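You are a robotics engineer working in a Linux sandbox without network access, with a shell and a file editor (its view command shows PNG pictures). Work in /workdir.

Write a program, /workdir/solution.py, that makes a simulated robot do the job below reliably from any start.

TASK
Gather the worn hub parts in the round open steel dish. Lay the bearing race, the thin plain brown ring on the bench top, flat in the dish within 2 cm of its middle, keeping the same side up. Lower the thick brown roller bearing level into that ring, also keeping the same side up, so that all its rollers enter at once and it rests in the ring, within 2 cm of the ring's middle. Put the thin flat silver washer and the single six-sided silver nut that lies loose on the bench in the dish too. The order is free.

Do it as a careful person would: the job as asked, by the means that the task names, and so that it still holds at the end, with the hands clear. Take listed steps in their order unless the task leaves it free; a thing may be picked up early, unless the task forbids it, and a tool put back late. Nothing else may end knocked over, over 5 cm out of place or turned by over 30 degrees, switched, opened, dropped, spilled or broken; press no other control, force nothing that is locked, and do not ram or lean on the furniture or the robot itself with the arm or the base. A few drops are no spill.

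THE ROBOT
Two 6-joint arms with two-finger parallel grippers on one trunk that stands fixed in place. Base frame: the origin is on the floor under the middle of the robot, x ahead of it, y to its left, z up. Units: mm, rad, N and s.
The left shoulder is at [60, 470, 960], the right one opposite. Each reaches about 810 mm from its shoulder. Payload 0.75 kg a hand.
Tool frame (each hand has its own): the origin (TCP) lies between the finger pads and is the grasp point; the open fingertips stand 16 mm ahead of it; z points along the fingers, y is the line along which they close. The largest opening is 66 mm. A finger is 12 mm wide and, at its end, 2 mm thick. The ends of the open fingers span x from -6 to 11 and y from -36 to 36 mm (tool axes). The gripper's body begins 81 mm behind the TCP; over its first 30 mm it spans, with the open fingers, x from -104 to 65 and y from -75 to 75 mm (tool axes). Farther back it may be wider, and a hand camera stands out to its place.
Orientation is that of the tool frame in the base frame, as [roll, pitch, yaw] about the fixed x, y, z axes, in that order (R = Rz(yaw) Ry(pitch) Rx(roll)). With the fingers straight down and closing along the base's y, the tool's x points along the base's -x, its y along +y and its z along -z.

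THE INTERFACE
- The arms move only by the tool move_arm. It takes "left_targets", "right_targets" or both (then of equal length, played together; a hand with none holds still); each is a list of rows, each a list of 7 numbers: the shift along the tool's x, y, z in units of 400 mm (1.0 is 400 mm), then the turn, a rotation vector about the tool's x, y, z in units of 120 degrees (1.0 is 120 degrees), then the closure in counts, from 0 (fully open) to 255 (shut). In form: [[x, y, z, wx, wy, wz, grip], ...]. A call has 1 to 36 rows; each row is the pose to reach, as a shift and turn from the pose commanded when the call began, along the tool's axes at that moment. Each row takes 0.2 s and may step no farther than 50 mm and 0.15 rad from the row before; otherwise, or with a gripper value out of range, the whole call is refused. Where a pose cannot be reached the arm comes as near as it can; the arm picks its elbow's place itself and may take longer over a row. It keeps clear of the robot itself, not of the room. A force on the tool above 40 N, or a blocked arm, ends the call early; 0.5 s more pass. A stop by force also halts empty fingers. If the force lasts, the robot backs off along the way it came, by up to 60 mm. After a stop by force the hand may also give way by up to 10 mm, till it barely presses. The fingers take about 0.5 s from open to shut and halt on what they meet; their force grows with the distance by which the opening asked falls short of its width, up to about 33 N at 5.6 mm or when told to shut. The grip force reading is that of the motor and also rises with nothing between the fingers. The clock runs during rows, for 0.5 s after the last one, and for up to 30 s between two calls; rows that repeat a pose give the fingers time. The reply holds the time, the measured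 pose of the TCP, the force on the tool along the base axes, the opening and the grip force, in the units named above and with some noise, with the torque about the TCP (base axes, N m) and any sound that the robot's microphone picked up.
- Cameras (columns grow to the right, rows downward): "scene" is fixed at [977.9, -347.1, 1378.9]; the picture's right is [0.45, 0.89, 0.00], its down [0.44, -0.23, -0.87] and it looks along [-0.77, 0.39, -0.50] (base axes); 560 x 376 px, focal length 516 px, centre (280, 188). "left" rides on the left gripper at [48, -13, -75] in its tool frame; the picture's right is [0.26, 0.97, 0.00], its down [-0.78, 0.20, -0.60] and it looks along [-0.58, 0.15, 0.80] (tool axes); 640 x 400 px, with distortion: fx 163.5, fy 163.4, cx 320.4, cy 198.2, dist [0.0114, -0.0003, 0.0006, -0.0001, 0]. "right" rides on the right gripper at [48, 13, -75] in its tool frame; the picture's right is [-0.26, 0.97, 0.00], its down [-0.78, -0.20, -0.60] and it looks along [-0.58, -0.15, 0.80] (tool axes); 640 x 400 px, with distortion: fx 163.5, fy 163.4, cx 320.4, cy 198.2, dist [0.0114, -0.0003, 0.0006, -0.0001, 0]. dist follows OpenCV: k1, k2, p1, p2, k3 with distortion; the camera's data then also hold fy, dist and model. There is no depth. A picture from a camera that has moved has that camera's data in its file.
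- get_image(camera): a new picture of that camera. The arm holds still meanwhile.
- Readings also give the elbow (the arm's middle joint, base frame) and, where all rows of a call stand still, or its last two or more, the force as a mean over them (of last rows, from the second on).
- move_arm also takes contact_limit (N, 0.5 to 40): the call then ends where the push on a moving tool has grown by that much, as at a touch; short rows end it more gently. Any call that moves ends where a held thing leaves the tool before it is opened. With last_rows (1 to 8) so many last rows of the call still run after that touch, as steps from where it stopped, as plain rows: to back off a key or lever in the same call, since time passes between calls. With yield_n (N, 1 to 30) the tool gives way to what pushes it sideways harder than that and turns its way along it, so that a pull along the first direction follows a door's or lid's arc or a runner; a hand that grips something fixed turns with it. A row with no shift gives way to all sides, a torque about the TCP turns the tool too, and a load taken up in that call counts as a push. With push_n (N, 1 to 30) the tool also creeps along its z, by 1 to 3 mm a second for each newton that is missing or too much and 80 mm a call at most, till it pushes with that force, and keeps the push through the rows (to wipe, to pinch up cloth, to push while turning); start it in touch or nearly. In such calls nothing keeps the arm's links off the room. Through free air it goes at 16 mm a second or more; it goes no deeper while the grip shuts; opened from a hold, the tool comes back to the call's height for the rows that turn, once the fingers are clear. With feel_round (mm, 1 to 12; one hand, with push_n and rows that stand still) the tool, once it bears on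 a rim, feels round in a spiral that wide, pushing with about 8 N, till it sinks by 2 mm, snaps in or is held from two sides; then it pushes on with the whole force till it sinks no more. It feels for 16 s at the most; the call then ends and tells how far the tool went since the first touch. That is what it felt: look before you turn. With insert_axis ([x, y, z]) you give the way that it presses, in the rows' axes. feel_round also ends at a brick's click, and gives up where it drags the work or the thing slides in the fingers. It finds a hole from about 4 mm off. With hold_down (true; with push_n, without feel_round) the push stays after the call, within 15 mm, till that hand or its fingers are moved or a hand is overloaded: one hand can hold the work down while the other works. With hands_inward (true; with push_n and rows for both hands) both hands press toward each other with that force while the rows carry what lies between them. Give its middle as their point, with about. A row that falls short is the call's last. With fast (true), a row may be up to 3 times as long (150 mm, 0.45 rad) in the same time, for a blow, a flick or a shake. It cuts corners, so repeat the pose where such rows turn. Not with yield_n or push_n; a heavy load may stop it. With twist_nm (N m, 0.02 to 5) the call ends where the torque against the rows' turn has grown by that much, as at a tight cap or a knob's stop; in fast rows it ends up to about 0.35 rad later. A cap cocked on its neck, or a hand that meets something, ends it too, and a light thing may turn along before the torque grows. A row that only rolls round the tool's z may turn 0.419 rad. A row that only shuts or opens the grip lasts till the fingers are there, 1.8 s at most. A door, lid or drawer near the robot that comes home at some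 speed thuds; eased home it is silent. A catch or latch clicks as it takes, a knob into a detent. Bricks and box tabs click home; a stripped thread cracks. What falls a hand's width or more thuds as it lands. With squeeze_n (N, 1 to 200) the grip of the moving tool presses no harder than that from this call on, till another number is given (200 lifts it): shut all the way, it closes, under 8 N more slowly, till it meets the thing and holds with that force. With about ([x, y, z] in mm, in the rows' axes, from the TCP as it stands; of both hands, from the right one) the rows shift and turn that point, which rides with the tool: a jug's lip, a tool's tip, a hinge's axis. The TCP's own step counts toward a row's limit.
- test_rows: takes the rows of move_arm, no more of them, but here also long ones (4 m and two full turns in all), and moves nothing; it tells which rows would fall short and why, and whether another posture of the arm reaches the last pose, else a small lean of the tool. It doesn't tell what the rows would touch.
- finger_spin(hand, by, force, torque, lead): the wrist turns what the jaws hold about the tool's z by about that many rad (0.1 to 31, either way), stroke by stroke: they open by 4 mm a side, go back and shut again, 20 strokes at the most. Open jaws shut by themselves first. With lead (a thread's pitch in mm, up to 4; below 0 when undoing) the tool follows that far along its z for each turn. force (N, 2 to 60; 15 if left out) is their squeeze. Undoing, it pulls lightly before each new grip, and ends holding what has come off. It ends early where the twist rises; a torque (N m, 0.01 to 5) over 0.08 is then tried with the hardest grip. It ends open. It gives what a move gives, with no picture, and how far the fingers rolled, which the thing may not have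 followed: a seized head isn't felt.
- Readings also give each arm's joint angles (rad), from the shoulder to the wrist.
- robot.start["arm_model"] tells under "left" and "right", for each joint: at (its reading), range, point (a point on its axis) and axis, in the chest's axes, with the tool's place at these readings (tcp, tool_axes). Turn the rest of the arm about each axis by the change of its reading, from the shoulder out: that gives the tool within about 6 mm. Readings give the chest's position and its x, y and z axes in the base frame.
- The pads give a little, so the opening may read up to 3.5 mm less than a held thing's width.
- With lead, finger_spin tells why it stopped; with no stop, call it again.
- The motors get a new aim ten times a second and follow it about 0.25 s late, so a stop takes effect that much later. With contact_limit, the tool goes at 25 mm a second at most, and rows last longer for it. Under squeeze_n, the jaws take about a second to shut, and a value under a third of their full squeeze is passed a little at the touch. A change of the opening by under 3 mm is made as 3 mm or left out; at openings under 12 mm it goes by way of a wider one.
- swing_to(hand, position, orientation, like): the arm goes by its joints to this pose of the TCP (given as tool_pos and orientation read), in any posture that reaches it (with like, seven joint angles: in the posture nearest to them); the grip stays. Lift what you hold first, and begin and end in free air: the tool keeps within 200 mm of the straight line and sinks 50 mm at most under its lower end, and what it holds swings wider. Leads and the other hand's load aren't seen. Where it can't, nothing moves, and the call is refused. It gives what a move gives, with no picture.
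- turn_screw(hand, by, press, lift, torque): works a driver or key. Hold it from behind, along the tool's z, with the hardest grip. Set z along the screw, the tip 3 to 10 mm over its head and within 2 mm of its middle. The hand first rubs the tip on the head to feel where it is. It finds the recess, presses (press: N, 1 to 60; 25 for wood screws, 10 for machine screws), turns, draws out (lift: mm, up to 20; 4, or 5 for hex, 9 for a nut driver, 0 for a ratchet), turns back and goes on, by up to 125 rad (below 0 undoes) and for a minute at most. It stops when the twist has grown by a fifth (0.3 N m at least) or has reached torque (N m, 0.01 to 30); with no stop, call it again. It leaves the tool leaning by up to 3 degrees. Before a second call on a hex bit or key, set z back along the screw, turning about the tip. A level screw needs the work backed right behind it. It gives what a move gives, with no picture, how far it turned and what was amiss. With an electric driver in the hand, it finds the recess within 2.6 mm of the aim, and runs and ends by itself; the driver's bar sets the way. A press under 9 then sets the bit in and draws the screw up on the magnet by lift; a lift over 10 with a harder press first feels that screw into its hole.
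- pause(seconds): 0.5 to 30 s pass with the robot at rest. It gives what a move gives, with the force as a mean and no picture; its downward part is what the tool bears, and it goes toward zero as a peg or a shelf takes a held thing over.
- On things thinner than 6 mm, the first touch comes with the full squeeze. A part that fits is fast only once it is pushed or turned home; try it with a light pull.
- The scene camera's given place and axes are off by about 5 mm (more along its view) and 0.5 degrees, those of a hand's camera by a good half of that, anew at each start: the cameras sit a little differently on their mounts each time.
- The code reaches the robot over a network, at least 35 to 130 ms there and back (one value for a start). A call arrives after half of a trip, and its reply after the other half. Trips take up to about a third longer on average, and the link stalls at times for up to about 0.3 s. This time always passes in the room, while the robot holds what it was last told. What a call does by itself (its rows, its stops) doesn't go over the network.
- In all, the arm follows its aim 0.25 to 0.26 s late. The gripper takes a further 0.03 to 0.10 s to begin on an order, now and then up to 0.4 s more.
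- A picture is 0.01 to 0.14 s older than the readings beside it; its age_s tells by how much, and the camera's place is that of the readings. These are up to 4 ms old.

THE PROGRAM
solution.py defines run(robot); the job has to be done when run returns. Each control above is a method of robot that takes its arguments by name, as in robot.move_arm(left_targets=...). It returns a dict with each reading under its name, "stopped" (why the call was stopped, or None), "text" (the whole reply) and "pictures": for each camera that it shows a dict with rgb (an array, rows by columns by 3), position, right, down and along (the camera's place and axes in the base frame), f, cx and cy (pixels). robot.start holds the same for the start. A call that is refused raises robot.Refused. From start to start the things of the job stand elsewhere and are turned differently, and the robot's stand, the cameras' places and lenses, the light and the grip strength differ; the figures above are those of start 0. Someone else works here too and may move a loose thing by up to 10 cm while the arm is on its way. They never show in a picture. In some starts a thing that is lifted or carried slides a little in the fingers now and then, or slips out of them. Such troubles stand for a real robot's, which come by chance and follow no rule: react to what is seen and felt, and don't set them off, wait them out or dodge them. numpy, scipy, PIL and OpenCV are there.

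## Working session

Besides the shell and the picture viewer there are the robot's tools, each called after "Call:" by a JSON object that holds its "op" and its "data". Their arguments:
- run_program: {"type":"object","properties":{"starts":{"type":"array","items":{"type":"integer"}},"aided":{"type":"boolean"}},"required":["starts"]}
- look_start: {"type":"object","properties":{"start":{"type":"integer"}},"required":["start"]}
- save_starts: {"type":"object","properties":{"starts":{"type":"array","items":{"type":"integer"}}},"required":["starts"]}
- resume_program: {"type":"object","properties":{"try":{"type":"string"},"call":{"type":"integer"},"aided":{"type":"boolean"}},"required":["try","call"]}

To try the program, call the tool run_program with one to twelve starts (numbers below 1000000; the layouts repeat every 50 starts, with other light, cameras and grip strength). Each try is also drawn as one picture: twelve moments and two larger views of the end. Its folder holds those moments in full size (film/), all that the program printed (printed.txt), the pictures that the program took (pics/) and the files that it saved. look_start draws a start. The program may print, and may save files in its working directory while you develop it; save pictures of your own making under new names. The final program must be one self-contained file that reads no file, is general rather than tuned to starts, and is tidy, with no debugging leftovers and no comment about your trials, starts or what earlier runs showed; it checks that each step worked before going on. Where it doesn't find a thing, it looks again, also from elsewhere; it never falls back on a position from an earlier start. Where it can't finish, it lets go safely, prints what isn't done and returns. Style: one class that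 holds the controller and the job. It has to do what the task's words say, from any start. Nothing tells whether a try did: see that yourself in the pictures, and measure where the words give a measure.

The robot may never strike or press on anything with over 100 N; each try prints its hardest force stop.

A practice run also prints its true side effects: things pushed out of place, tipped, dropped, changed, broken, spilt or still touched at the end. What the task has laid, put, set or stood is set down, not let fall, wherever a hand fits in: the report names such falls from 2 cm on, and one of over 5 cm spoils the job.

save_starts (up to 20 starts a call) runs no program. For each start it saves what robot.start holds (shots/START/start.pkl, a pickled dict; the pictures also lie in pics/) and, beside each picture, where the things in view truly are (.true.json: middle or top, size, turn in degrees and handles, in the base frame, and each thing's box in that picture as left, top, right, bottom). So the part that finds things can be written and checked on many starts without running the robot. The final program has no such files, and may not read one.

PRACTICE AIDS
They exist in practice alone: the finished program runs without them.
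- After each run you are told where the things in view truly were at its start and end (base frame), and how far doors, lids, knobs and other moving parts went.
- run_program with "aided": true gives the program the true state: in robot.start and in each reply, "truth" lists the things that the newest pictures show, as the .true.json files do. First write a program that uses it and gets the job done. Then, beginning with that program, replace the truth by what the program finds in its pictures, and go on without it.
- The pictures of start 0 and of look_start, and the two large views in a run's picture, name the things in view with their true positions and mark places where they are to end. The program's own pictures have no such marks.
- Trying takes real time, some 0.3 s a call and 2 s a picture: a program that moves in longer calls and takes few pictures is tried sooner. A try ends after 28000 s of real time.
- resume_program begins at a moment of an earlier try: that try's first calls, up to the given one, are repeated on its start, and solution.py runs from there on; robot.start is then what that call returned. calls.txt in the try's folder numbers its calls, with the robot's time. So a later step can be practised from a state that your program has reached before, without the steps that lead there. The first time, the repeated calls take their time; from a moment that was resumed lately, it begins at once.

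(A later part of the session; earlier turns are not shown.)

```bash
cd /workdir && sed -n 420,830p core.py
```

```text
                tip * np.cos(lean) - (rise - tip * np.sin(lean)) * np.tan(lean - 0.34))
    ahead = (back + front) / 2 if thing.tips else np.interp(lean, (0.1, 0.35), (1.5, -1.0))
    R = leaning(0, lean)
    return Pose(np.array([-ahead, -side, thing.tips]) - R @ TIP_HEEL, R)


def holding(part, heading, grip):
    """The tool's pose that has a part at its pose, seen from a heading."""
    R = part.R @ turn(UP * heading)
    return Pose(part.p + R @ grip.p, R @ grip.R)


def strain(arm, p, R):
    """How awkward a true tool pose is for the arm; infinite where it is out of safe reach."""
    fingers = (R @ arm.twist.T)[:, 2]
    wrist = p - arm.shift - arm.hand_length * fingers - arm.shoulder
    span, out = np.linalg.norm(wrist), np.hypot(*wrist[:2])
    if not 190 < span < 600:
        return np.inf
    pitch = np.arctan2(wrist[2], out) - np.arccos(span / 606)
    bend = np.arccos(fingers @ np.r_[wrist[:2] / out * np.cos(pitch), np.sin(pitch)])
    excess = np.array([(span - 565) / 14, (270 - span) / 30, (0.7 - bend) / 0.15])
    return (np.maximum(excess, 0) ** 2).sum() if bend > 0.3 else np.inf


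def forward(arm, angles):
    """Tool place, tool axes and Jacobian at these joint angles."""
    R, t, axes, pivots = np.eye(3), np.zeros(3), [], []
    for axis, pivot, step in zip(arm.axes, arm.pivots, turn(arm.axes * (angles - arm.zero)[:, None])):
        axes.append(R @ axis)
        pivots.append(R @ pivot + t)
        t, R = t + R @ (pivot - step @ pivot), R @ step
    p = R @ arm.tcp + t
    return p, R @ arm.tool_axes, np.vstack([np.cross(axes, p - np.array(pivots)).T, np.array(axes).T])


def inverse(arm, p, R, angles, limits=(-9, 9)):
    """Joint angles near the given ones that bring the tool to this pose, or nearest to it."""
    scale = np.array([1, 1, 1, 200, 200, 200.0])
    for _ in range(40):
        now, axes, jacobian = forward(arm, angles)
        jacobian = jacobian * scale[:, None]
        miss = np.r_[p - now, turn_of(R @ axes.T)] * scale
        step = np.linalg.solve(jacobian.T @ jacobian + 25 * np.eye(6), jacobian.T @ miss)
        angles = np.clip(angles + step / max(1, np.abs(step).max() / 0.2), *limits)
        if np.abs(step).max() < 2e-5:
            break
    return angles


def true_pose(arm, angles):
    """The tool's pose at these joint readings, set right by what the hand's camera has shown."""
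    p, R, _ = forward(arm, angles + arm.bias)
    return Pose(p + arm.shift, R @ arm.twist)


def fit_bias(arm):
    """The errors of the joint readings that best explain where the camera has found the tool."""
    scale = np.array([1, 1, 1, 400, 400, 400.0])
    doubt = np.repeat([0.04, 2.0, 0.01, 4.0], [6, 3, 3, 3])
    normal, pull = np.diag(doubt ** -2), np.zeros(15)
    for angles, seen in arm.fixes[-24:]:
        p, R, jacobian = forward(arm, angles + arm.bias)
        miss = (np.r_[seen.p - p, turn_of(seen.R @ R.T)] + jacobian @ arm.bias) * scale
        slopes = np.hstack([jacobian, np.kron(np.eye(2), R), np.eye(6, 3)]) * scale[:, None]
        normal += slopes.T @ slopes
        pull += slopes.T @ miss
    return np.linalg.solve(normal, pull)[:6]


def short_steps(arm, first, last):
    """Joint aims from after the first to the last, near enough together for one row each."""
    (p0, R0, _), (p1, R1, _) = forward(arm, first), forward(arm, last)
    if np.linalg.norm(p1 - p0) < 46 and np.linalg.norm(turn_of(R0.T @ R1)) < 0.14:
        return [last]
    middle = (first + last) / 2
    return short_steps(arm, first, middle) + short_steps(arm, middle, last)


def lags_at(arm, p):
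    return LAGS + LAGS_PER_MM_OF_REACH * np.linalg.norm((p - arm.shoulder)[:2])


class Gatherer:
    """The controller and the job."""

    def __init__(self, robot):
        self.robot = robot
        self.reply = robot.start
        self.keys = []
        self.clutter = None
        self.poses = {}
        self.sightings = {}
        self.set_down = set()
        self.free_places = []
        self.failed_stances = []
        self.active = None
        self.arms = {hand: self.describe_arm(hand) for hand in HANDS}

    # ---- moving ----

    def describe_arm(self, hand):
        start = self.robot.start
        model, chest = start["arm_model"][hand], np.array(start["chest position"])
        axes, pivots = np.array(model["axis"])[JOINTS], np.array(model["point"])[JOINTS] + chest
        limits = np.array(model["range"])[JOINTS].T.copy()
        limits[0, 2] = 0.4
        arm = SimpleNamespace(
            zero=np.array(model["at"])[JOINTS], limits=limits, pivots=pivots,
            axes=axes / np.linalg.norm(axes, axis=1, keepdims=True),
            tcp=np.array(model["tcp"]) + chest, tool_axes=turn(turn_of(np.array(model["tool_axes"]).T)),
            shoulder=pivots[1], hand_length=np.linalg.norm(model["tcp"] + chest - pivots[4]),
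            closure=0, fixes=[], bias=np.zeros(6), shift=np.zeros(3), twist=np.eye(3))
        p, R = self.reading(hand)
        arm.aim = arm.zero - lags_at(arm, p).mean(0)
        picture = start["pictures"][hand]
        camera_axes = np.column_stack([picture[k] for k in ("right", "down", "along")])
        arm.mount = R.T @ (picture["position"] - p), turn(turn_of(R.T @ camera_axes))
        return arm

    def reading(self, hand):
        return (np.array(self.reply[hand + "_tool_pos"], float),
                Rotation.from_euler("xyz", self.reply[hand + "_orientation"]).as_matrix())

    def pose(self, hand):
        return true_pose(self.arms[hand], self.angles(hand))

    def angles(self, hand):
        coarse = np.array(self.reply[hand + "_joint angles"])[JOINTS]
        return inverse(self.arms[hand], *self.reading(hand), coarse)

    def width(self, hand):
        return self.reply[hand + "_gripper_width"]

    def play(self, hand, aims, **options):
        """Run through these joint aims; False if the robot stopped on the way."""
        arm = self.arms[hand]
        aims = [aim for pair in zip([arm.aim] + aims, aims) for aim in short_steps(arm, *pair)]
        for first in range(0, len(aims), 36):
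            chunk, rows = aims[first:first + 36], []
            p0, R0, _ = forward(arm, arm.aim)
            for aim in chunk:
                p, R, _ = forward(arm, aim)
                row = [*(R0.T @ (p - p0) / 400), *(turn_of(R0.T @ R) / np.radians(120))]
                rows.append([float(value) for value in row] + [arm.closure])
            self.reply = self.robot.move_arm(**{hand + "_targets": rows}, **options)
            arm.aim = chunk[-1]
            if self.reply["stopped"]:
                arm.aim = self.angles(hand) - lags_at(arm, self.reading(hand)[0]).mean(0)
                return False
        return True

    def drive(self, hand, path, free=True, **options):
        """Move through these joint angles, aiming each joint past its friction."""
        arm, start = self.arms[hand], self.angles(hand)
        lag = goal = start - arm.aim
        anchor, way, aims = start, np.zeros(6), []
        for angles in path:
            lags = lags_at(arm, forward(arm, angles)[0])
            moving = np.abs(angles - anchor) > 0.001
            way = np.where(moving, np.sign(angles - anchor), way)
            anchor = np.where(moving, angles, anchor)
            goal = np.where(way > 0, np.minimum(start - arm.aim, lags[0]),
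                            np.where(way < 0, np.maximum(start - arm.aim, lags[1]), goal))
            if len(path) > 2:
                goal = np.where(way > 0, lags[0], np.where(way < 0, lags[1], goal))
            lag = lag + np.clip(goal - lag, -0.025, 0.025)
            aims.append(angles - lag)
        while np.abs(goal - lag).max() > 1e-6:
            lag = lag + np.clip(goal - lag, -0.025, 0.025)
            aims.append(angles - lag)
        done = self.play(hand, aims + aims[-1:], **options)
        if done and free:
            now = self.angles(hand)
            moved = (way != 0) & (np.abs(now - start) > 0.004)
            surplus = now - arm.aim - np.where(way > 0, *lags)
            arm.aim = arm.aim + 0.3 * moved * np.clip(surplus, -0.015, 0.015)
        return done

    def follow(self, hand, poses, step=20.0, **options):
        """Move through true poses on straight lines."""
        arm, (p0, R0), path = self.arms[hand], self.pose(hand), [self.angles(hand)]
        for p1, R1 in poses:
            swing = turn_of(R0.T @ R1)
            count = int(max(np.linalg.norm(p1 - p0) / step, np.linalg.norm(swing) / 0.09)) + 1
            for share in np.arange(1, count + 1) / count:
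                p, R = p0 + (p1 - p0) * share - arm.shift, R0 @ turn(swing * share) @ arm.twist.T
                path.append(inverse(arm, p, R, path[-1] + arm.bias, arm.limits) - arm.bias)
            p0, R0 = p1, R1
        return self.drive(hand, path[1:], **options)

    def nudge(self, hand, p, R, **options):
        """Correct a small miss, sparing the stiff shoulder at the cost of a slight turn."""
        (now, axes), angles = self.pose(hand), self.angles(hand)
        scale = np.array([1, 1, 1, 90, 90, 90.0])
        jacobian = forward(self.arms[hand], angles + self.arms[hand].bias)[2] * scale[:, None]
        miss = np.r_[p - now, turn_of(R @ axes.T)] * scale
        for damping in ([25, 1e9, 25, 25, 25, 25], [25, 4000, 25, 25, 25, 25]):
            step = np.linalg.solve(jacobian.T @ jacobian + np.diag(damping), jacobian.T @ miss)
            if np.linalg.norm(jacobian @ step - miss) < 1.8:
                break
        return self.drive(hand, [angles + step], **options)

    def settle(self, hand, p, R, across=1.0, upright=2.0, tries=5):
        """Move to a true pose in free air and correct until the readings agree."""
        for attempt in range(tries + 1):
            now, axes = self.pose(hand)
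            miss, askew = now - p, np.linalg.norm(turn_of(R.T @ axes))
            if np.linalg.norm(miss[:2]) < across and abs(miss[2]) < upright and askew < 0.025:
                return True
            if attempt == tries:
                return False
            if np.linalg.norm(miss) > 9 or askew > 0.05:
                self.follow(hand, [(p, R)], step=12.0)
            else:
                self.nudge(hand, p, R)

    def set_fingers(self, hand, width, **options):
        arm = self.arms[hand]
        arm.closure = int(round(255 * (1 - np.clip(width / OPEN, 0, 1))))
        self.play(hand, [arm.aim] * 3, **options)

    # ---- seeing ----

    def snap(self, camera):
        """Take a picture and give it as a view at the pose that the readings suggest."""
        picture = self.robot.get_image(camera=camera)["pictures"][camera]
        R = turn(turn_of(np.column_stack([picture[k] for k in ("right", "down", "along")])))
        view = SimpleNamespace(
            camera=camera, rgb=picture["rgb"], field=edge_field(picture["rgb"]),
            p=np.array(picture["position"], float), R=R,
            fx=picture["f"], fy=picture.get("fy", picture["f"]),
            cx=picture["cx"] - 0.5, cy=picture["cy"] - 0.5,
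            dist=[float(k) for k in picture.get("dist", [0] * 5)],
            mask=np.full(picture["rgb"].shape[:2], 255, np.uint8),
            shared_doubt=np.repeat([6.0, 0.01], 3), own_doubt=np.repeat([0.1, 1e-4], 3))
        if camera in HANDS:
            arm = self.arms[camera]
            place, axes = arm.mount
            view.width = self.width(camera)
            view.angles = inverse(arm, self.reading(camera)[0], R @ axes.T, self.angles(camera))
            tool = true_pose(arm, view.angles)
            view.p, view.R = tool.p + tool.R @ place, tool.R @ axes
            view.shared_doubt = np.repeat([0.0, 0.0] if arm.fixes else [6.0, 0.07], 3)
            view.own_doubt = np.repeat([0.7, 0.003] if arm.fixes else [1.5, 0.012], 3)
            self.mask_fingers(view, 4 if arm.fixes else 12)
        view.guess = view.p.copy(), view.R.copy()
        return view

    def mask_fingers(self, view, margin):
        place, axes = self.arms[view.camera].mount
        view.mask[:] = 255
        for side in (-1, 1):
            outline = pixels(view, (on_finger(FINGER_HULL, side, view.width) - place) @ axes)
            cv2.fillConvexPoly(view.mask, cv2.convexHull(outline.round().astype(np.int32)), 0)
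        view.mask[int(view.cy + view.fy * 0.7):] = 0
        view.mask = cv2.erode(view.mask, np.ones((2 * margin + 1, 2 * margin + 1), np.uint8))

    def register(self, view):
        """Fix the view's true pose by the bench grain that earlier views show too."""
        links = []
        for coarse in (True, False, False):
            flatten(view)
            overlap = [(np.minimum(view.detail, key.detail) ** 2).sum() for key in self.keys]
            nearest = [self.keys[k] for k in np.argsort(overlap)[::-1][:3 if coarse else 4]]
            links = [link for link in (link_views(view, key, coarse) for key in nearest) if link]
            if links:
                adjust([view], links)
        view.support = sum(len(link[0][1]) for link in links)
        if not links:
            view.p, view.R = view.guess
        return links

    def learn_pose(self, view):
        arm = self.arms[view.camera]
        place, axes = arm.mount
        seen = Pose(view.p - view.R @ axes.T @ place, view.R @ axes.T)
        arm.fixes.append((view.angles, seen))
        arm.bias = fit_bias(arm)
        p, R, _ = forward(arm, view.angles + arm.bias)
        arm.shift, arm.twist = seen.p - p, R.T @ seen.R

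    def look(self, hand):
        """A view from a hand; where the bench grain fixes it well, the arm learns from it."""
        view = self.snap(hand)
        self.register(view)
        if view.support < (60 if np.linalg.norm(view.p - view.guess[0]) < 3.5 else 300):
            view.p, view.R = view.guess
            return view
        self.learn_pose(view)
        if view.support > 300 and view.width > OPEN - 4 and len(self.keys) < 24:
            self.keys.append(view)
        return view

    def survey(self):
        """Picture the bench from above with both hands; gives the views."""
        views = [self.snap("scene")]
        for hand in HANDS:
            side = SIDE[hand]
            for x, z, lean in ((330, 1110, 3), (420, 1105, 12), (480, 1085, 26)):
                R = leaning(np.radians(-15 * side), np.radians(lean))
                self.follow(hand, [(np.array([x, 190.0 * side, z]), R)], step=28.0)
                views.append(self.snap(hand))
            self.park(hand)
        links, self.keys = [], views[:1]
        flatten(views[0])
        for hand in HANDS:
            arm, own = self.arms[hand], [v for v in views if v.camera == hand]
            place, axes = arm.mount
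            arm.mount = fit_mount(own, place, axes), axes
            for view in own:
                view.p = view.p + view.R @ axes.T @ (arm.mount[0] - place)
                view.guess = view.p.copy(), view.R.copy()
                self.mask_fingers(view, 4)
                links += self.register(view)
                self.keys.append(view)
        adjust(views, links)
        for view in views:
            flatten(view)
            if view.camera in HANDS:
                self.learn_pose(view)
        self.clutter = clutter_map(views[1:])
        return views

    def park(self, hand):
        p, R = self.pose(hand)
        home = np.array([330.0, 400.0 * SIDE[hand], 1100.0])
        self.follow(hand, [(home, leaning(np.radians(-15 * SIDE[hand]), 0.1))], step=28.0)

    def inside(self, name):
        return ({name, "dish"} <= set(self.poses) and name != "dish"
                and apart(self.poses[name].p, self.poses["dish"].p) < FLOOR_RADIUS)

    def in_race(self, name, p):
        return name == "bearing" and "race" in self.poses and apart(p, self.poses["race"].p) < 9

    def ground_of(self, name):
        return FLOOR if self.inside(name) else BENCH

    def neighbours(self, name, ground):
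        """The other things on this ground; in the dish, race and bearing may share a place."""
        return {other: pose for other, pose in self.poses.items()
                if other != name != "dish" and self.ground_of(other) == ground
                and (ground == BENCH or {name, other} != {"bearing", "race"})}

    def unhidden(self, view, name, ground):
        """The view without what the other known things cover of this ground."""
        mask = view.mask.copy()
        if ground == FLOOR:
            mask &= outline(view, THINGS["dish"], self.poses["dish"], [THINGS["dish"].height], 0)
        for other, pose in self.neighbours(name, ground).items():
            mask &= ~outline(view, THINGS[other], pose, [0, THINGS[other].height], 0.5)
        return SimpleNamespace(**{**vars(view), "mask": mask})

    def resting_places(self, name, middle, reach, ground):
        """A grid of places round a point where a thing's foot could stand."""
        thing, reach = THINGS[name], np.broadcast_to(reach, 2)
        step = 1.0 if reach[0] < 15 else 1.6 if name in SMALL else 2.2
        feet = plane_grid(middle[:2] - reach, (2 * reach / step + 1).astype(int), step, ground)
        feet = feet.reshape(-1, 3).astype(float)
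        if ground == FLOOR:
            feet = feet[apart(feet, self.poses["dish"].p) < FLOOR_RADIUS + 6 - thing.radius]
        else:
            feet = feet[map_coordinates(self.clutter, (feet[:, :2] - MAP_CORNER).T, order=0, cval=1) == 0]
        return feet

    def find(self, name, views, middle, reach, ground, tumbled=False):
        """Score and pose of a thing within reach of a point: level, or also tilted if tumbled."""
        thing, feet = THINGS[name], self.resting_places(name, middle, reach, ground)
        views = [self.unhidden(view, name, ground) for view in views]
        options = [(LEVEL, feet + np.outer(self.in_race(name, feet), UP * SEAT), 0.0)]
        if tumbled:
            others = {other: pose for other, pose in self.poses.items() if other != name}
            options += [(tilt, places, 0.05) for tilt, places in propped(thing, feet, others)]
        if tumbled and name == "nut":
            options += [(turn(hinge * np.pi / 2), feet + UP * 9.5, 0.05) for hinge in circle(12)]
        best = -9.0, None
        for pose in ranked_poses(thing, views, options)[:4]:
            tilted = slope_of(pose) > 1
            score, pose = refine(thing, views, pose, loose=tilted)
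            if score - 0.05 * tilted > best[0]:
                best = score - 0.05 * tilted, pose
        log("find", name, reach, best[0], best[1] and best[1].p, best[1] and slope_of(best[1]))
        return best

    def in_sight(self, name, views):
        (p, R), ground = self.poses[name], self.ground_of(name)
        views = [self.unhidden(view, name, ground) for view in views]
        return edge_score(THINGS[name], views, p[None], R, 24)[1][0] > 0.35

    def track(self, name, views, closely=False):
        """Look for a thing where it was and, if it has gone, round about; True if it is seen."""
        last, ground = self.poses[name], self.ground_of(name)
        due = name == "dish" or self.in_sight(name, views)
        if not (due or closely):
            return False
        lay_level = slope_of(last) < 1 and last.p[2] < ground + SEAT + 1
        score, pose = self.find(name, views, last.p, 7, ground, closely or not lay_level)
        if due and score < CLEAR:
            for other_ground in {ground, BENCH}:
                far_score, far = self.find(name, views, last.p, 125, other_ground)
                if far_score > max(CLEAR + 0.06, score + 0.15):
                    score, pose = far_score, far
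        if name == "dish" and score > CLEAR and apart(pose.p, last.p) > 6:
            self.sightings.clear()
            for other in list(filter(self.inside, ORDER)):
                self.poses[other] = Pose(self.poses[other].p + pose.p - last.p, self.poses[other].R)
        if score > (FAINT if closely else CLEAR):
            self.poses[name] = pose
        if not self.inside(name):
            self.set_down.discard(name)
```

```bash
cd /workdir && sed -n 830,1230p core.py; cat devlog.py
```

```text
            self.set_down.discard(name)
        return score > FAINT

    def track_all(self, views, target):
        """Bring all known things up to date; True if the target is seen."""
        seen = {name: self.track(name, views + self.sightings.get(name, []), name == target != "dish")
                for name in THINGS if name in self.poses}
        return seen.get(target, False)

    def remember(self, name, views):
        """Keep the views that have shown a part tilted, as one view alone tells its tilt poorly."""
        if slope_of(self.poses[name]) > 6:
            self.sightings[name] = views

    def forget(self, name):
        self.poses.pop(name, None)
        self.sightings.pop(name, None)
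        self.set_down.discard(name)

    def measure_grip(self, name, view, grip):
        """The grip as the hand's camera shows it; the part is then masked out of the view."""
        thing, tool = THINGS[name], self.pose(view.camera)
        R = tool.R @ grip.R.T
        part = Pose(tool.p - R @ grip.p, R)
        if name not in SMALL:
            steps = np.arange(-10.5, 11, 1.5)
            shifts = np.stack(np.meshgrid(steps, [-1.5, 0, 1.5], steps), -1).reshape(-1, 3)
            tops = part.p + R[:, 2] * thing.height + shifts @ R.T
            options = []
            for roll in (-0.1, 0, 0.1):
                for pitch in np.arange(-4, 5) * 0.12:
                    tilt = R @ turn([roll, pitch, 0])
                    penalty = 0.008 * np.linalg.norm(shifts, axis=1) + 0.2 * np.hypot(roll, pitch)
                    options.append((tilt, tops - tilt[:, 2] * thing.height, penalty))
            score, seen = refine(thing, [view], ranked_poses(thing, [view], options)[0], loose=True)
            log("grip", name, score, R.T @ (seen.p - part.p), np.degrees(turn_of(R.T @ seen.R)))
            if score > CLEAR:
                part = seen
        view.mask &= ~outline(view, thing, part, [0, thing.height], 1.5)
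        return Pose(part.R.T @ (tool.p - part.p), part.R.T @ tool.R)

    def scene_view(self):
        view = self.snap("scene")
        view.p, view.R = self.keys[0].p, self.keys[0].R
        return view

    def nearer_hand(self, point):
        return min(HANDS, key=lambda h: apart(point, self.arms[h].shoulder) - 120 * (h == self.active))

    def view_of(self, hand, point, skew):
        """Look at a point of the bench from above and a little aside."""
        way = (point - self.arms[hand].shoulder)[:2]
        lean = np.interp(np.linalg.norm(way), (450, 750), (0.05, 0.6))
        R = leaning(np.arctan2(way[1], way[0]) + skew, lean)
        self.travel(hand, Pose(np.r_[point[:2] - 110 * R[:2, 2] - 25 * way / np.linalg.norm(way), 1040], R))
        return self.look(hand)

    def hunt(self, name, around=None):
        """Look for a lost thing: round where it was, at the dish from both sides, then all over."""
        self.forget(name)
        grounds = (BENCH, FLOOR) if "dish" in self.poses else (BENCH,)
        stations = [] if around is None else [(around, False)]
        stations += [(self.poses["dish"].p, True)] if "dish" in self.poses else []
        stations += [(np.array([x, y, BENCH]), False) for y in (-60, -320, 180) for x in (330, 540)]
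        finds = []
        for point, both_hands in stations:
            hands = sorted(HANDS, key=lambda h: h != self.active) if both_hands else [self.nearer_hand(point)]
            views = [self.view_of(hand, point, skew) for hand in hands for skew in (0.4, -0.4)]
            self.track_all(views, None)
            for tumbled in (False, name != "dish"):
                finds += [(*self.find(name, views, point, 140, ground, tumbled), views)
                          for ground in grounds]
                score, pose, witnesses = max(finds, key=lambda found: found[0])
                if score > SURE:
                    break
            if score > SURE:
                break
        if score > CLEAR - 0.1:
            self.poses[name] = pose
            self.remember(name, witnesses)
        return name in self.poses

    # ---- planning ----

    def goals(self, name, among=ORDER):
        """Poses in the dish where the part may be set down among the others, each with a cost."""
        if name == "bearing":
            return [(Pose(self.poses["race"].p + UP * SEAT, LEVEL), 0.0)]
        others = {n: self.poses[n].p for n in among if n != name and self.inside(n)}
        places, costs = places_in_dish(name, np.r_[self.poses["dish"].p[:2], FLOOR], others)
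        return [(Pose(places[k], LEVEL), costs[k]) for k in np.argsort(costs)]

    def spare_goals(self, name):
        """Places on the bench that parts were taken from, the better the nearer to both hands."""
        others = {n: pose for n, pose in self.poses.items() if n != name}
        return [(Pose(p, LEVEL), abs(p[1]) / 20) for p in self.free_places
                if clearance(p + circle(12) * THINGS[name].radius, others) > 12]

    def stance(self, hand, name, goals, grip, opening, rise):
        """The cheapest way for a hand with this grip to have the part at one of the goals."""
        arm, best = self.arms[hand], SimpleNamespace(cost=np.inf)
        points = hand_points(hand, THINGS[name].held[0], opening)
        others = {n: pose for n, pose in self.poses.items() if n != name}
        if goals and self.in_race(name, goals[0][0].p) and slope_of(goals[0][0]) < 6:
            del others["race"]
        for goal, extra in goals:
            toward = np.arctan2(*(goal.p - arm.shoulder)[1::-1])
            for skew in SKEWS:
                cost = extra + 2.5 * skew ** 2 + 1.5 * np.arccos(-grip.R[2, 2])
                if cost >= best.cost:
                    break
                p, R = holding(goal, toward + skew, grip)
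                cost += max(strain(arm, p, R), strain(arm, p + UP * rise, R))
                cost += sum(6 for q, S in self.failed_stances
                            if apart(p, q) < 20 and np.linalg.norm(turn_of(R.T @ S)) < 0.3)
                if cost < best.cost:
                    placed = p + points @ R.T
                    gap = min(clearance(placed, others), placed[:, 2].min() - BENCH + 10)
                    cost += (max(0, 9 - gap) / 2) ** 2 + TOO_TIGHT * (gap < 1.5)
                if cost < best.cost:
                    best = SimpleNamespace(cost=cost, hand=hand, goal=goal, grip=grip,
                                           heading=toward + skew, tool=Pose(p, R))
        return best

    def lying(self, name):
        """A part's pose for gripping, which is upright also for a nut on its side."""
        p, R = self.poses[name]
        if name == "nut" and slope_of(self.poses[name]) > 60:
            return Pose(p + R[:, 2] * THINGS[name].height / 2 - UP * THINGS[name].radius, LEVEL)
        return Pose(p, R)

    def plan(self, name, goals):
        """The cheapest pair of stances, at the part and at a goal, with its cost."""
        thing, best = THINGS[name], (np.inf, None, None)
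        at_rim = apart(self.poses[name].p, self.poses["dish"].p) < 110
        rise = CARRY - 3 - self.ground_of(name) if at_rim else 30
        for hand in HANDS:
            for side in thing.sides:
                grips = [grip_on(thing, lean, side) for lean in LEANS]
                picks = [self.stance(hand, name, [(self.lying(name), 0)], grip, thing.opening, rise)
                         for grip in grips]
                if min(pick.cost for pick in picks) == np.inf:
                    continue
                puts = [self.stance(hand, name, goals, grip, thing.release, 40) for grip in grips]
                for lean, pick in zip(LEANS, picks):
                    for other_lean, put in zip(LEANS, puts):
                        cost = pick.cost + put.cost
                        if name == "washer":
                            cost += 4 * abs(lean - other_lean) + 8 * lean ** 2
                        if cost < best[0] and (name == "washer" or lean == other_lean):
                            best = cost, pick, put
        log("plan", name, best[0], best[1] and (best[1].hand, np.degrees(np.arccos([-best[1].grip.R[2, 2], -best[2].grip.R[2, 2]])), "%.1f %.1f" % (best[1].cost, best[2].cost)))
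        return best

    # ---- handling ----

    def within_reach(self, hand, pose):
        """The pose, drawn in toward the shoulder as far as the arm needs."""
        arm = self.arms[hand]
        wrist = pose.p - arm.hand_length * pose.R[:, 2] - arm.shoulder
        out, room = np.hypot(*wrist[:2]), np.sqrt(max(580 ** 2 - wrist[2] ** 2, 200 ** 2))
        return Pose(pose.p - np.r_[wrist[:2], 0] * max(0, 1 - room / out), pose.R)

    def travel(self, hand, pose):
        """Take an empty hand to a pose above everything, with the other one out of the way."""
        if self.active not in (None, hand):
            self.park(self.active)
        self.active = hand
        for _ in range(3):
            if self.follow(hand, [self.within_reach(hand, pose)], step=25.0):
                return

    def back_off(self, hand):
        """Draw the hand up and back from the work, and open it."""
        p, R = self.pose(hand)
        up = np.r_[p[:2], max(p[2], min(p[2] + 36, CARRY + 16))]
        away = self.within_reach(hand, Pose(up + UP * 14 - 60 * R[:, 2], R))
        if not self.follow(hand, [(up, R), away], step=12.0):
            self.follow(hand, [away], step=12.0)
        self.set_fingers(hand, OPEN)

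    def bear_down(self, hand, lowest, step=3.0):
        """Lower the hand step by step until it no longer sinks, or is down to the given height."""
        p, R = self.pose(hand)
        while p[2] > lowest:
            self.follow(hand, [(p - UP * step, R)], free=False)
            height = self.pose(hand).p[2]
            if height > p[2] - 0.4 * step:
                break
            p = np.r_[p[:2], height]

    def let_go(self, hand, opening):
        """Open the fingers, first lowering whatever is still between them until it bears."""
        if self.arms[hand].closure == 255 and self.width(hand) > 1.5:
            self.bear_down(hand, BENCH + 18, step=7.0)
        self.set_fingers(hand, max(opening, self.width(hand) + 5))

    def holds(self, hand, name):
        least, most = THINGS[name].held
        return self.arms[hand].closure == 255 and least < self.width(hand) < most

    def undisturbed(self, before):
        """Whether all things lie as before; a propped one's tilt is known less well."""
        return all(apart(self.poses[name].p, pose.p) < 8
                   and self.poses[name].R[:, 2] @ pose.R[:, 2] > (0.99 if slope_of(pose) < 6 else 0.95)
                   for name, pose in before.items())

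    def pick(self, name, stance):
        """Close in on a part, looking at it twice, and grip it; True if it is held."""
        thing, hand, before = THINGS[name], stance.hand, dict(self.poses)
        p, R = stance.tool
        self.travel(hand, Pose(np.r_[p[:2], max(p[2] + 30, CARRY)] - 60 * R[:, 2], R))
        for close in (False, True):
            if close:
                self.settle(hand, p + self.lying(name).R[:, 2] * 28, R, across=2.5, upright=5)
            seen = self.track_all([self.look(hand)], name)
            p, R = holding(self.lying(name), stance.heading, stance.grip)
            if not (seen and self.undisturbed(before) and strain(self.arms[hand], p, R) < stance.cost + 4):
                if close:
                    self.back_off(hand)
                if not seen:
                    self.hunt(name, around=self.poses[name].p)
                return False
        self.set_fingers(hand, thing.opening)
        above = p + UP * 4 * (name == "washer")
        self.follow(hand, [(above, R)], step=8.0)
        if self.pose(hand).p[2] < above[2] + 7:
            self.settle(hand, above, R, across=1.6, upright=1.3 if name == "bearing" else 1.8)
            if name == "washer":
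                self.follow(hand, [(p - UP * 4, R)], step=3.0, free=False)
            self.set_fingers(hand, 0)
            log("closed", self.width(hand), self.reply[hand + "_grip_force"], self.pose(hand).p - p)
            if self.holds(hand, name):
                return True
            self.set_fingers(hand, thing.opening)
        self.failed_stances.append(Pose(p, R))
        self.back_off(hand)
        self.hunt(name, around=self.poses[name].p)
        return False

    def carry(self, hand, stance):
        """Lift the held part and bring it over its goal, making sure of its height before the rim."""
        (p, R), (end, end_R) = self.pose(hand), stance.tool
        top = end[2] - stance.goal.p[2] + CARRY
        low, over = np.r_[p[:2], max(p[2], top - CARRY + BENCH + 30)], np.r_[end[:2], top]
        near_dish = apart(np.linspace(p, over, 40), self.poses["dish"].p) < 170
        share = np.argmax(np.r_[near_dish, True]) / 40
        between = Pose(np.r_[(p + share * (over - p))[:2], top], R @ turn(share * turn_of(R.T @ end_R)))
        if self.follow(hand, [(low, R), between] if share > 0.1 else [between], step=15.0):
            self.settle(hand, *between, across=8, upright=4, tries=2)
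            if self.width(hand) > 0.5:
                self.follow(hand, [(over, end_R)], step=15.0)

    def lower(self, name, stance, come_what_may):
        """From over its goal, look, aim and lower the held part; True once it stands there."""
        hand, to_dish = stance.hand, stance.goal.p[2] > BENCH + 5
        for close in (False, True):
            if not self.holds(hand, name):
                return False
            view, before = self.look(hand), dict(self.poses)
            stance.grip = self.measure_grip(name, view, stance.grip)
            if to_dish and name == "bearing":
                seen = self.track_all([view], "race")
                stance.goal = self.goals(name)[0][0]
            else:
                seen = self.track_all([view], "dish") or self.track("dish", [view, self.scene_view()])
            p, R = holding(stance.goal, stance.heading, stance.grip)
            ready = self.undisturbed(before) and strain(self.arms[hand], p, R) < np.inf
            if not (come_what_may or ready and (seen or close or not to_dish)):
                return False
            if not close:
                self.settle(hand, p + UP * (CARRY - stance.goal.p[2]), R, across=3.5, upright=8)
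                self.settle(hand, p + UP * (15 if name == "bearing" else 8), R, across=1.6, upright=3.5)
        if name == "bearing":
            self.settle(hand, p + UP * 11, R, across=0.9, upright=2.5)
        elif apart(self.pose(hand).p, p) > 2.5:
            self.settle(hand, np.r_[p[:2], self.pose(hand).p[2]], R, across=1.6, upright=3.5)
        self.follow(hand, [(p - UP * 2.5, R)], step=4.0, free=False)
        log("before", self.pose(hand).p - p)
        self.bear_down(hand, p[2] - 6)
        log("down", self.pose(hand).p - p)
        return self.holds(hand, name) and (come_what_may or self.pose(hand).p[2] < p[2] + 6.5)

    def put(self, name, stance):
        """Set the held part down at its goal, or else on the bench; False if it is lost."""
        thing, hand = THINGS[name], stance.hand
        for attempt in range(6):
            self.carry(hand, stance)
            if self.lower(name, stance, come_what_may=attempt == 5):
                self.set_fingers(hand, max(thing.release, self.width(hand) + 5))
                self.poses[name] = Pose(np.r_[stance.goal.p[:2], min(stance.goal.p[2], FLOOR)], LEVEL)
                return True
            if not self.holds(hand, name):
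                break
            again = self.stance(hand, name, self.goals(name), stance.grip, thing.release, 40)
            if again.cost > TOO_TIGHT or attempt > 2:
                again = self.stance(hand, name, self.spare_goals(name), stance.grip, thing.release, 40)
            stance = again if again.cost < np.inf else stance
        self.let_go(hand, thing.release)
        return False

    def confirm(self, name, hand):
        """Leave a part and see whether it lies as set down; the bearing's seat takes more views."""
        views = []
        if name == "bearing":
            p, R = self.pose(hand)
            self.follow(hand, [(p + UP * 30, R)], step=12.0)
            views.append(self.look(hand))
        self.back_off(hand)
        views.append(self.look(hand))
        if name != "bearing" and self.track_all(views, name):
            return True
        for skew in (0.4, -0.4):
            views.append(self.view_of(hand, self.poses[name].p, skew))
            if self.track_all(views, name):
                self.remember(name, views)
                return True
        return False

    def move(self, name, aside):
        """One try at taking a part to its place, or aside to where it can be gripped anew."""
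        cost, pick, put = self.plan(name, [] if aside else self.goals(name))
        if cost > TOO_TIGHT and not aside and self.lies_well(name):
            self.set_down.add(name)
            return
        if cost > TOO_TIGHT:
            relay = self.plan(name, self.spare_goals(name))
            if relay[0] < cost - 30 and apart(relay[2].goal.p, self.poses[name].p) > 30:
                cost, pick, put = relay
        if pick is None or not self.pick(name, pick):
            return
        if not self.inside(name):
            self.free_places.append(np.r_[self.poses[name].p[:2], BENCH])
        self.forget(name)
        placed = self.put(name, put)
        last = self.pose(pick.hand).p
        if not placed:
            self.back_off(pick.hand)
        found = placed and self.confirm(name, pick.hand) or self.hunt(name, around=last)
        if placed and found and self.inside(name):
            self.set_down.add(name)

    def seated(self):
        pose = self.poses.get("bearing")
        return (pose is not None and self.in_race("bearing", pose.p)
                and slope_of(pose) < 6 and pose.p[2] < FLOOR + SEAT + 4)

    def lies_well(self, name):
        """Whether a part lies as it should; a small one also has to leave room for the race."""
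        if not self.inside(name):
            return False
        pose = self.poses[name]
        if name == "race":
            middle, most = (self.poses["bearing"].p, 18.5) if self.seated() else (pose.p, 16.0)
            return slope_of(pose) < 4 and apart(middle, self.poses["dish"].p) < most
        if name == "bearing":
            return self.seated() and self.lies_well("race")
        so_far = SMALL[:SMALL.index(name) + 1]
        return self.inside("race") or any(cost < 7 for _, cost in self.goals("race", so_far))

    def missing(self):
        return [name for name in ORDER if not (name in self.set_down and self.lies_well(name))]

    def gather(self):
        views = self.survey()
        for name in THINGS:
            score, pose = self.find(name, views, WORK_MIDDLE, WORK_REACH, BENCH)
            if score > CLEAR:
                self.poses[name] = pose
        tries = Counter()
        while "dish" in self.poses or self.hunt("dish"):
            missing = self.missing()
            due = [name for name in missing
                   if tries[name] < 12 and (name != "bearing" or "race" not in missing)]
            if not due:
                break
            name = due[0]
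            tries[name] += 1
            aside = name == "race" and self.inside("bearing")
            log("=====", "bearing" if aside else name, tries[name], aside)
            if name in self.poses:
                self.move("bearing" if aside else name, aside)
            elif not self.hunt(name):
                tries[name] += 5

    def run(self):
        try:
            self.gather()
        except self.robot.Refused as refusal:
            print("The robot refused a move:", refusal)
            if self.active:
                self.let_go(self.active, 0)
                self.back_off(self.active)
        if self.active:
            self.park(self.active)
        missing = self.missing()
        print("Not in place: " + ", ".join(missing) if missing else "All parts are in the dish.")


import pickle, time
np.set_printoptions(precision=1, suppress=True, linewidth=200)
VIEWS = []; CUR = ['']
def slim(v):
    return {k: x for k, x in vars(v).items() if k not in ('grain', 'valid', 'detail', 'field')}
def truth(robot_reply, name):
    for t in robot_reply.get('truth', []):
        if t['name'] == name: return np.array(t['centre'])
class Spy:
    def __init__(s, robot): s.r = robot; s.start = robot.start; s.Refused = robot.Refused; s.truth = {t['name']: t for t in robot.start.get('truth', [])}; s.n = 0
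    def __getattr__(s, name):
        def call(**kw):
            r = getattr(s.r, name)(**kw); s.n += 1
            for t in r.get('truth', []): s.truth[t['name']] = t
            if r['stopped']: print('   STOP', s.n, name, r['stopped'])
            for k in r:
                if 'sound' in k or 'heard' in k: print('   SOUND', s.n, k, r[k])
            return r
        return call
_snap = Gatherer.snap
def snap(self, camera):
    v = _snap(self, camera); v.call = self.robot.n; v.mounts = {h: self.arms[h].mount for h in HANDS}; v.poses = {k: tuple(x) for k, x in self.poses.items()}; v.tag = ' '.join([f.name for f in __import__('traceback').extract_stack() if f.name in ('survey', 'pick', 'put', 'hunt', 'move', 'confirm')][-1:] + [CUR[0]]); v.truth = {k: dict(t) for k, t in self.robot.truth.items()}; VIEWS.append(v)
    if len(VIEWS) > 9: VIEWS[-3] = SimpleNamespace(**slim(VIEWS[-3]))
    return v
Gatherer.snap = snap
def _report(self, hand, what, p1, R1):
    p, R = self.pose(hand); arm = self.arms[hand]
    print('  %3d t%.0f' % (self.robot.n, self.reply['time_s']), hand[0], what, p1, 'err', p - p1, np.degrees(turn_of(R @ R1.T)), 'el %.2f' % self.angles(hand)[2], 'F', np.round(self.reply[hand + '_wrist_force']).astype(int), 'w', self.width(hand), self.reply[hand + '_grip_force'])
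_follow = Gatherer.follow
def follow(self, hand, poses, *a, **kw):
    r = _follow(self, hand, poses, *a, **kw); _report(self, hand, 'to', *poses[-1]); return r
Gatherer.follow = follow
_nudge = Gatherer.nudge
def nudge(self, hand, p, R, *a, **kw):
    r = _nudge(self, hand, p, R, *a, **kw); _report(self, hand, 'nu', p, R); return r
Gatherer.nudge = nudge
_look = Gatherer.look
def look(self, hand, *a, **kw):
    t = time.process_time(); v = _look(self, hand, *a, **kw); arm = self.arms[hand]
    print('  %3d look' % self.robot.n, hand[0], 'sup', v.support, 'shift', arm.shift, 'twist', np.degrees(turn_of(arm.twist)), 'cpu %.1f' % (time.process_time() - t)); return v
Gatherer.look = look
DRIVES = []
_drive = Gatherer.drive
def drive(self, hand, path, free=True, **kw):
    arm = self.arms[hand]; rec = dict(hand=hand, start=self.angles(hand), aim0=arm.aim.copy(), path=np.array(path), free=free, closure=arm.closure, part=CUR[0], width=self.width(hand), n=self.robot.n)
    r = _drive(self, hand, path, free, **kw)
    rec.update(done=r, now=self.angles(hand), aim1=arm.aim.copy(), played=PLAYED[0]); DRIVES.append(rec); ARMS.update(self.arms); return r
Gatherer.drive = drive
PLAYED = [None]; ARMS = {}
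_play = Gatherer.play
def play(self, hand, aims, **kw):
    r = _play(self, hand, aims, **kw); PLAYED[0] = self.arms[hand].aim.copy(); return r
Gatherer.play = play
def dump():
    pickle.dump((DRIVES, {h: {k: v for k, v in vars(a).items() if k != 'fixes'} for h, a in ARMS.items()}), open('drives.pkl', 'wb'))
    pickle.dump([slim(v) for v in VIEWS], open('views.pkl', 'wb'))

def log(*a):
    if a[0] == '=====': CUR[0] = a[1]
    print('      ', *[('%.2f' % x if isinstance(x, (float, np.floating)) else x) for x in a])
def run(robot):
    import builtins, traceback; out = open('out.txt', 'w'); _p = builtins.print; builtins.print = lambda *a, **k: _p(*a, file=out, flush=True)
    g = Gatherer(Spy(robot))
    try:
        g.run()
    except Exception:
        _p(traceback.format_exc()); print(traceback.format_exc())
    finally:
        dump(); builtins.print = _p; _p(open('out.txt').read().splitlines()[-1])

FULL = dict(dish='parts dish', race='worn bearing race', bearing='used outer wheel bearing', washer='flat washer', nut='large hex nut')
_hunt = Gatherer.hunt
def hunt(self, name, around=None):
    r = _hunt(self, name, around); t = self.robot.truth.get(FULL[name], {})
    print('   HUNT', name, self.poses[name].p if r else None, '%.0f' % slope_of(self.poses[name]) if r else '', 'TRUE', t.get('centre'), t.get('tilt'), t.get('foot_top_z')); return r
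Gatherer.hunt = hunt
```

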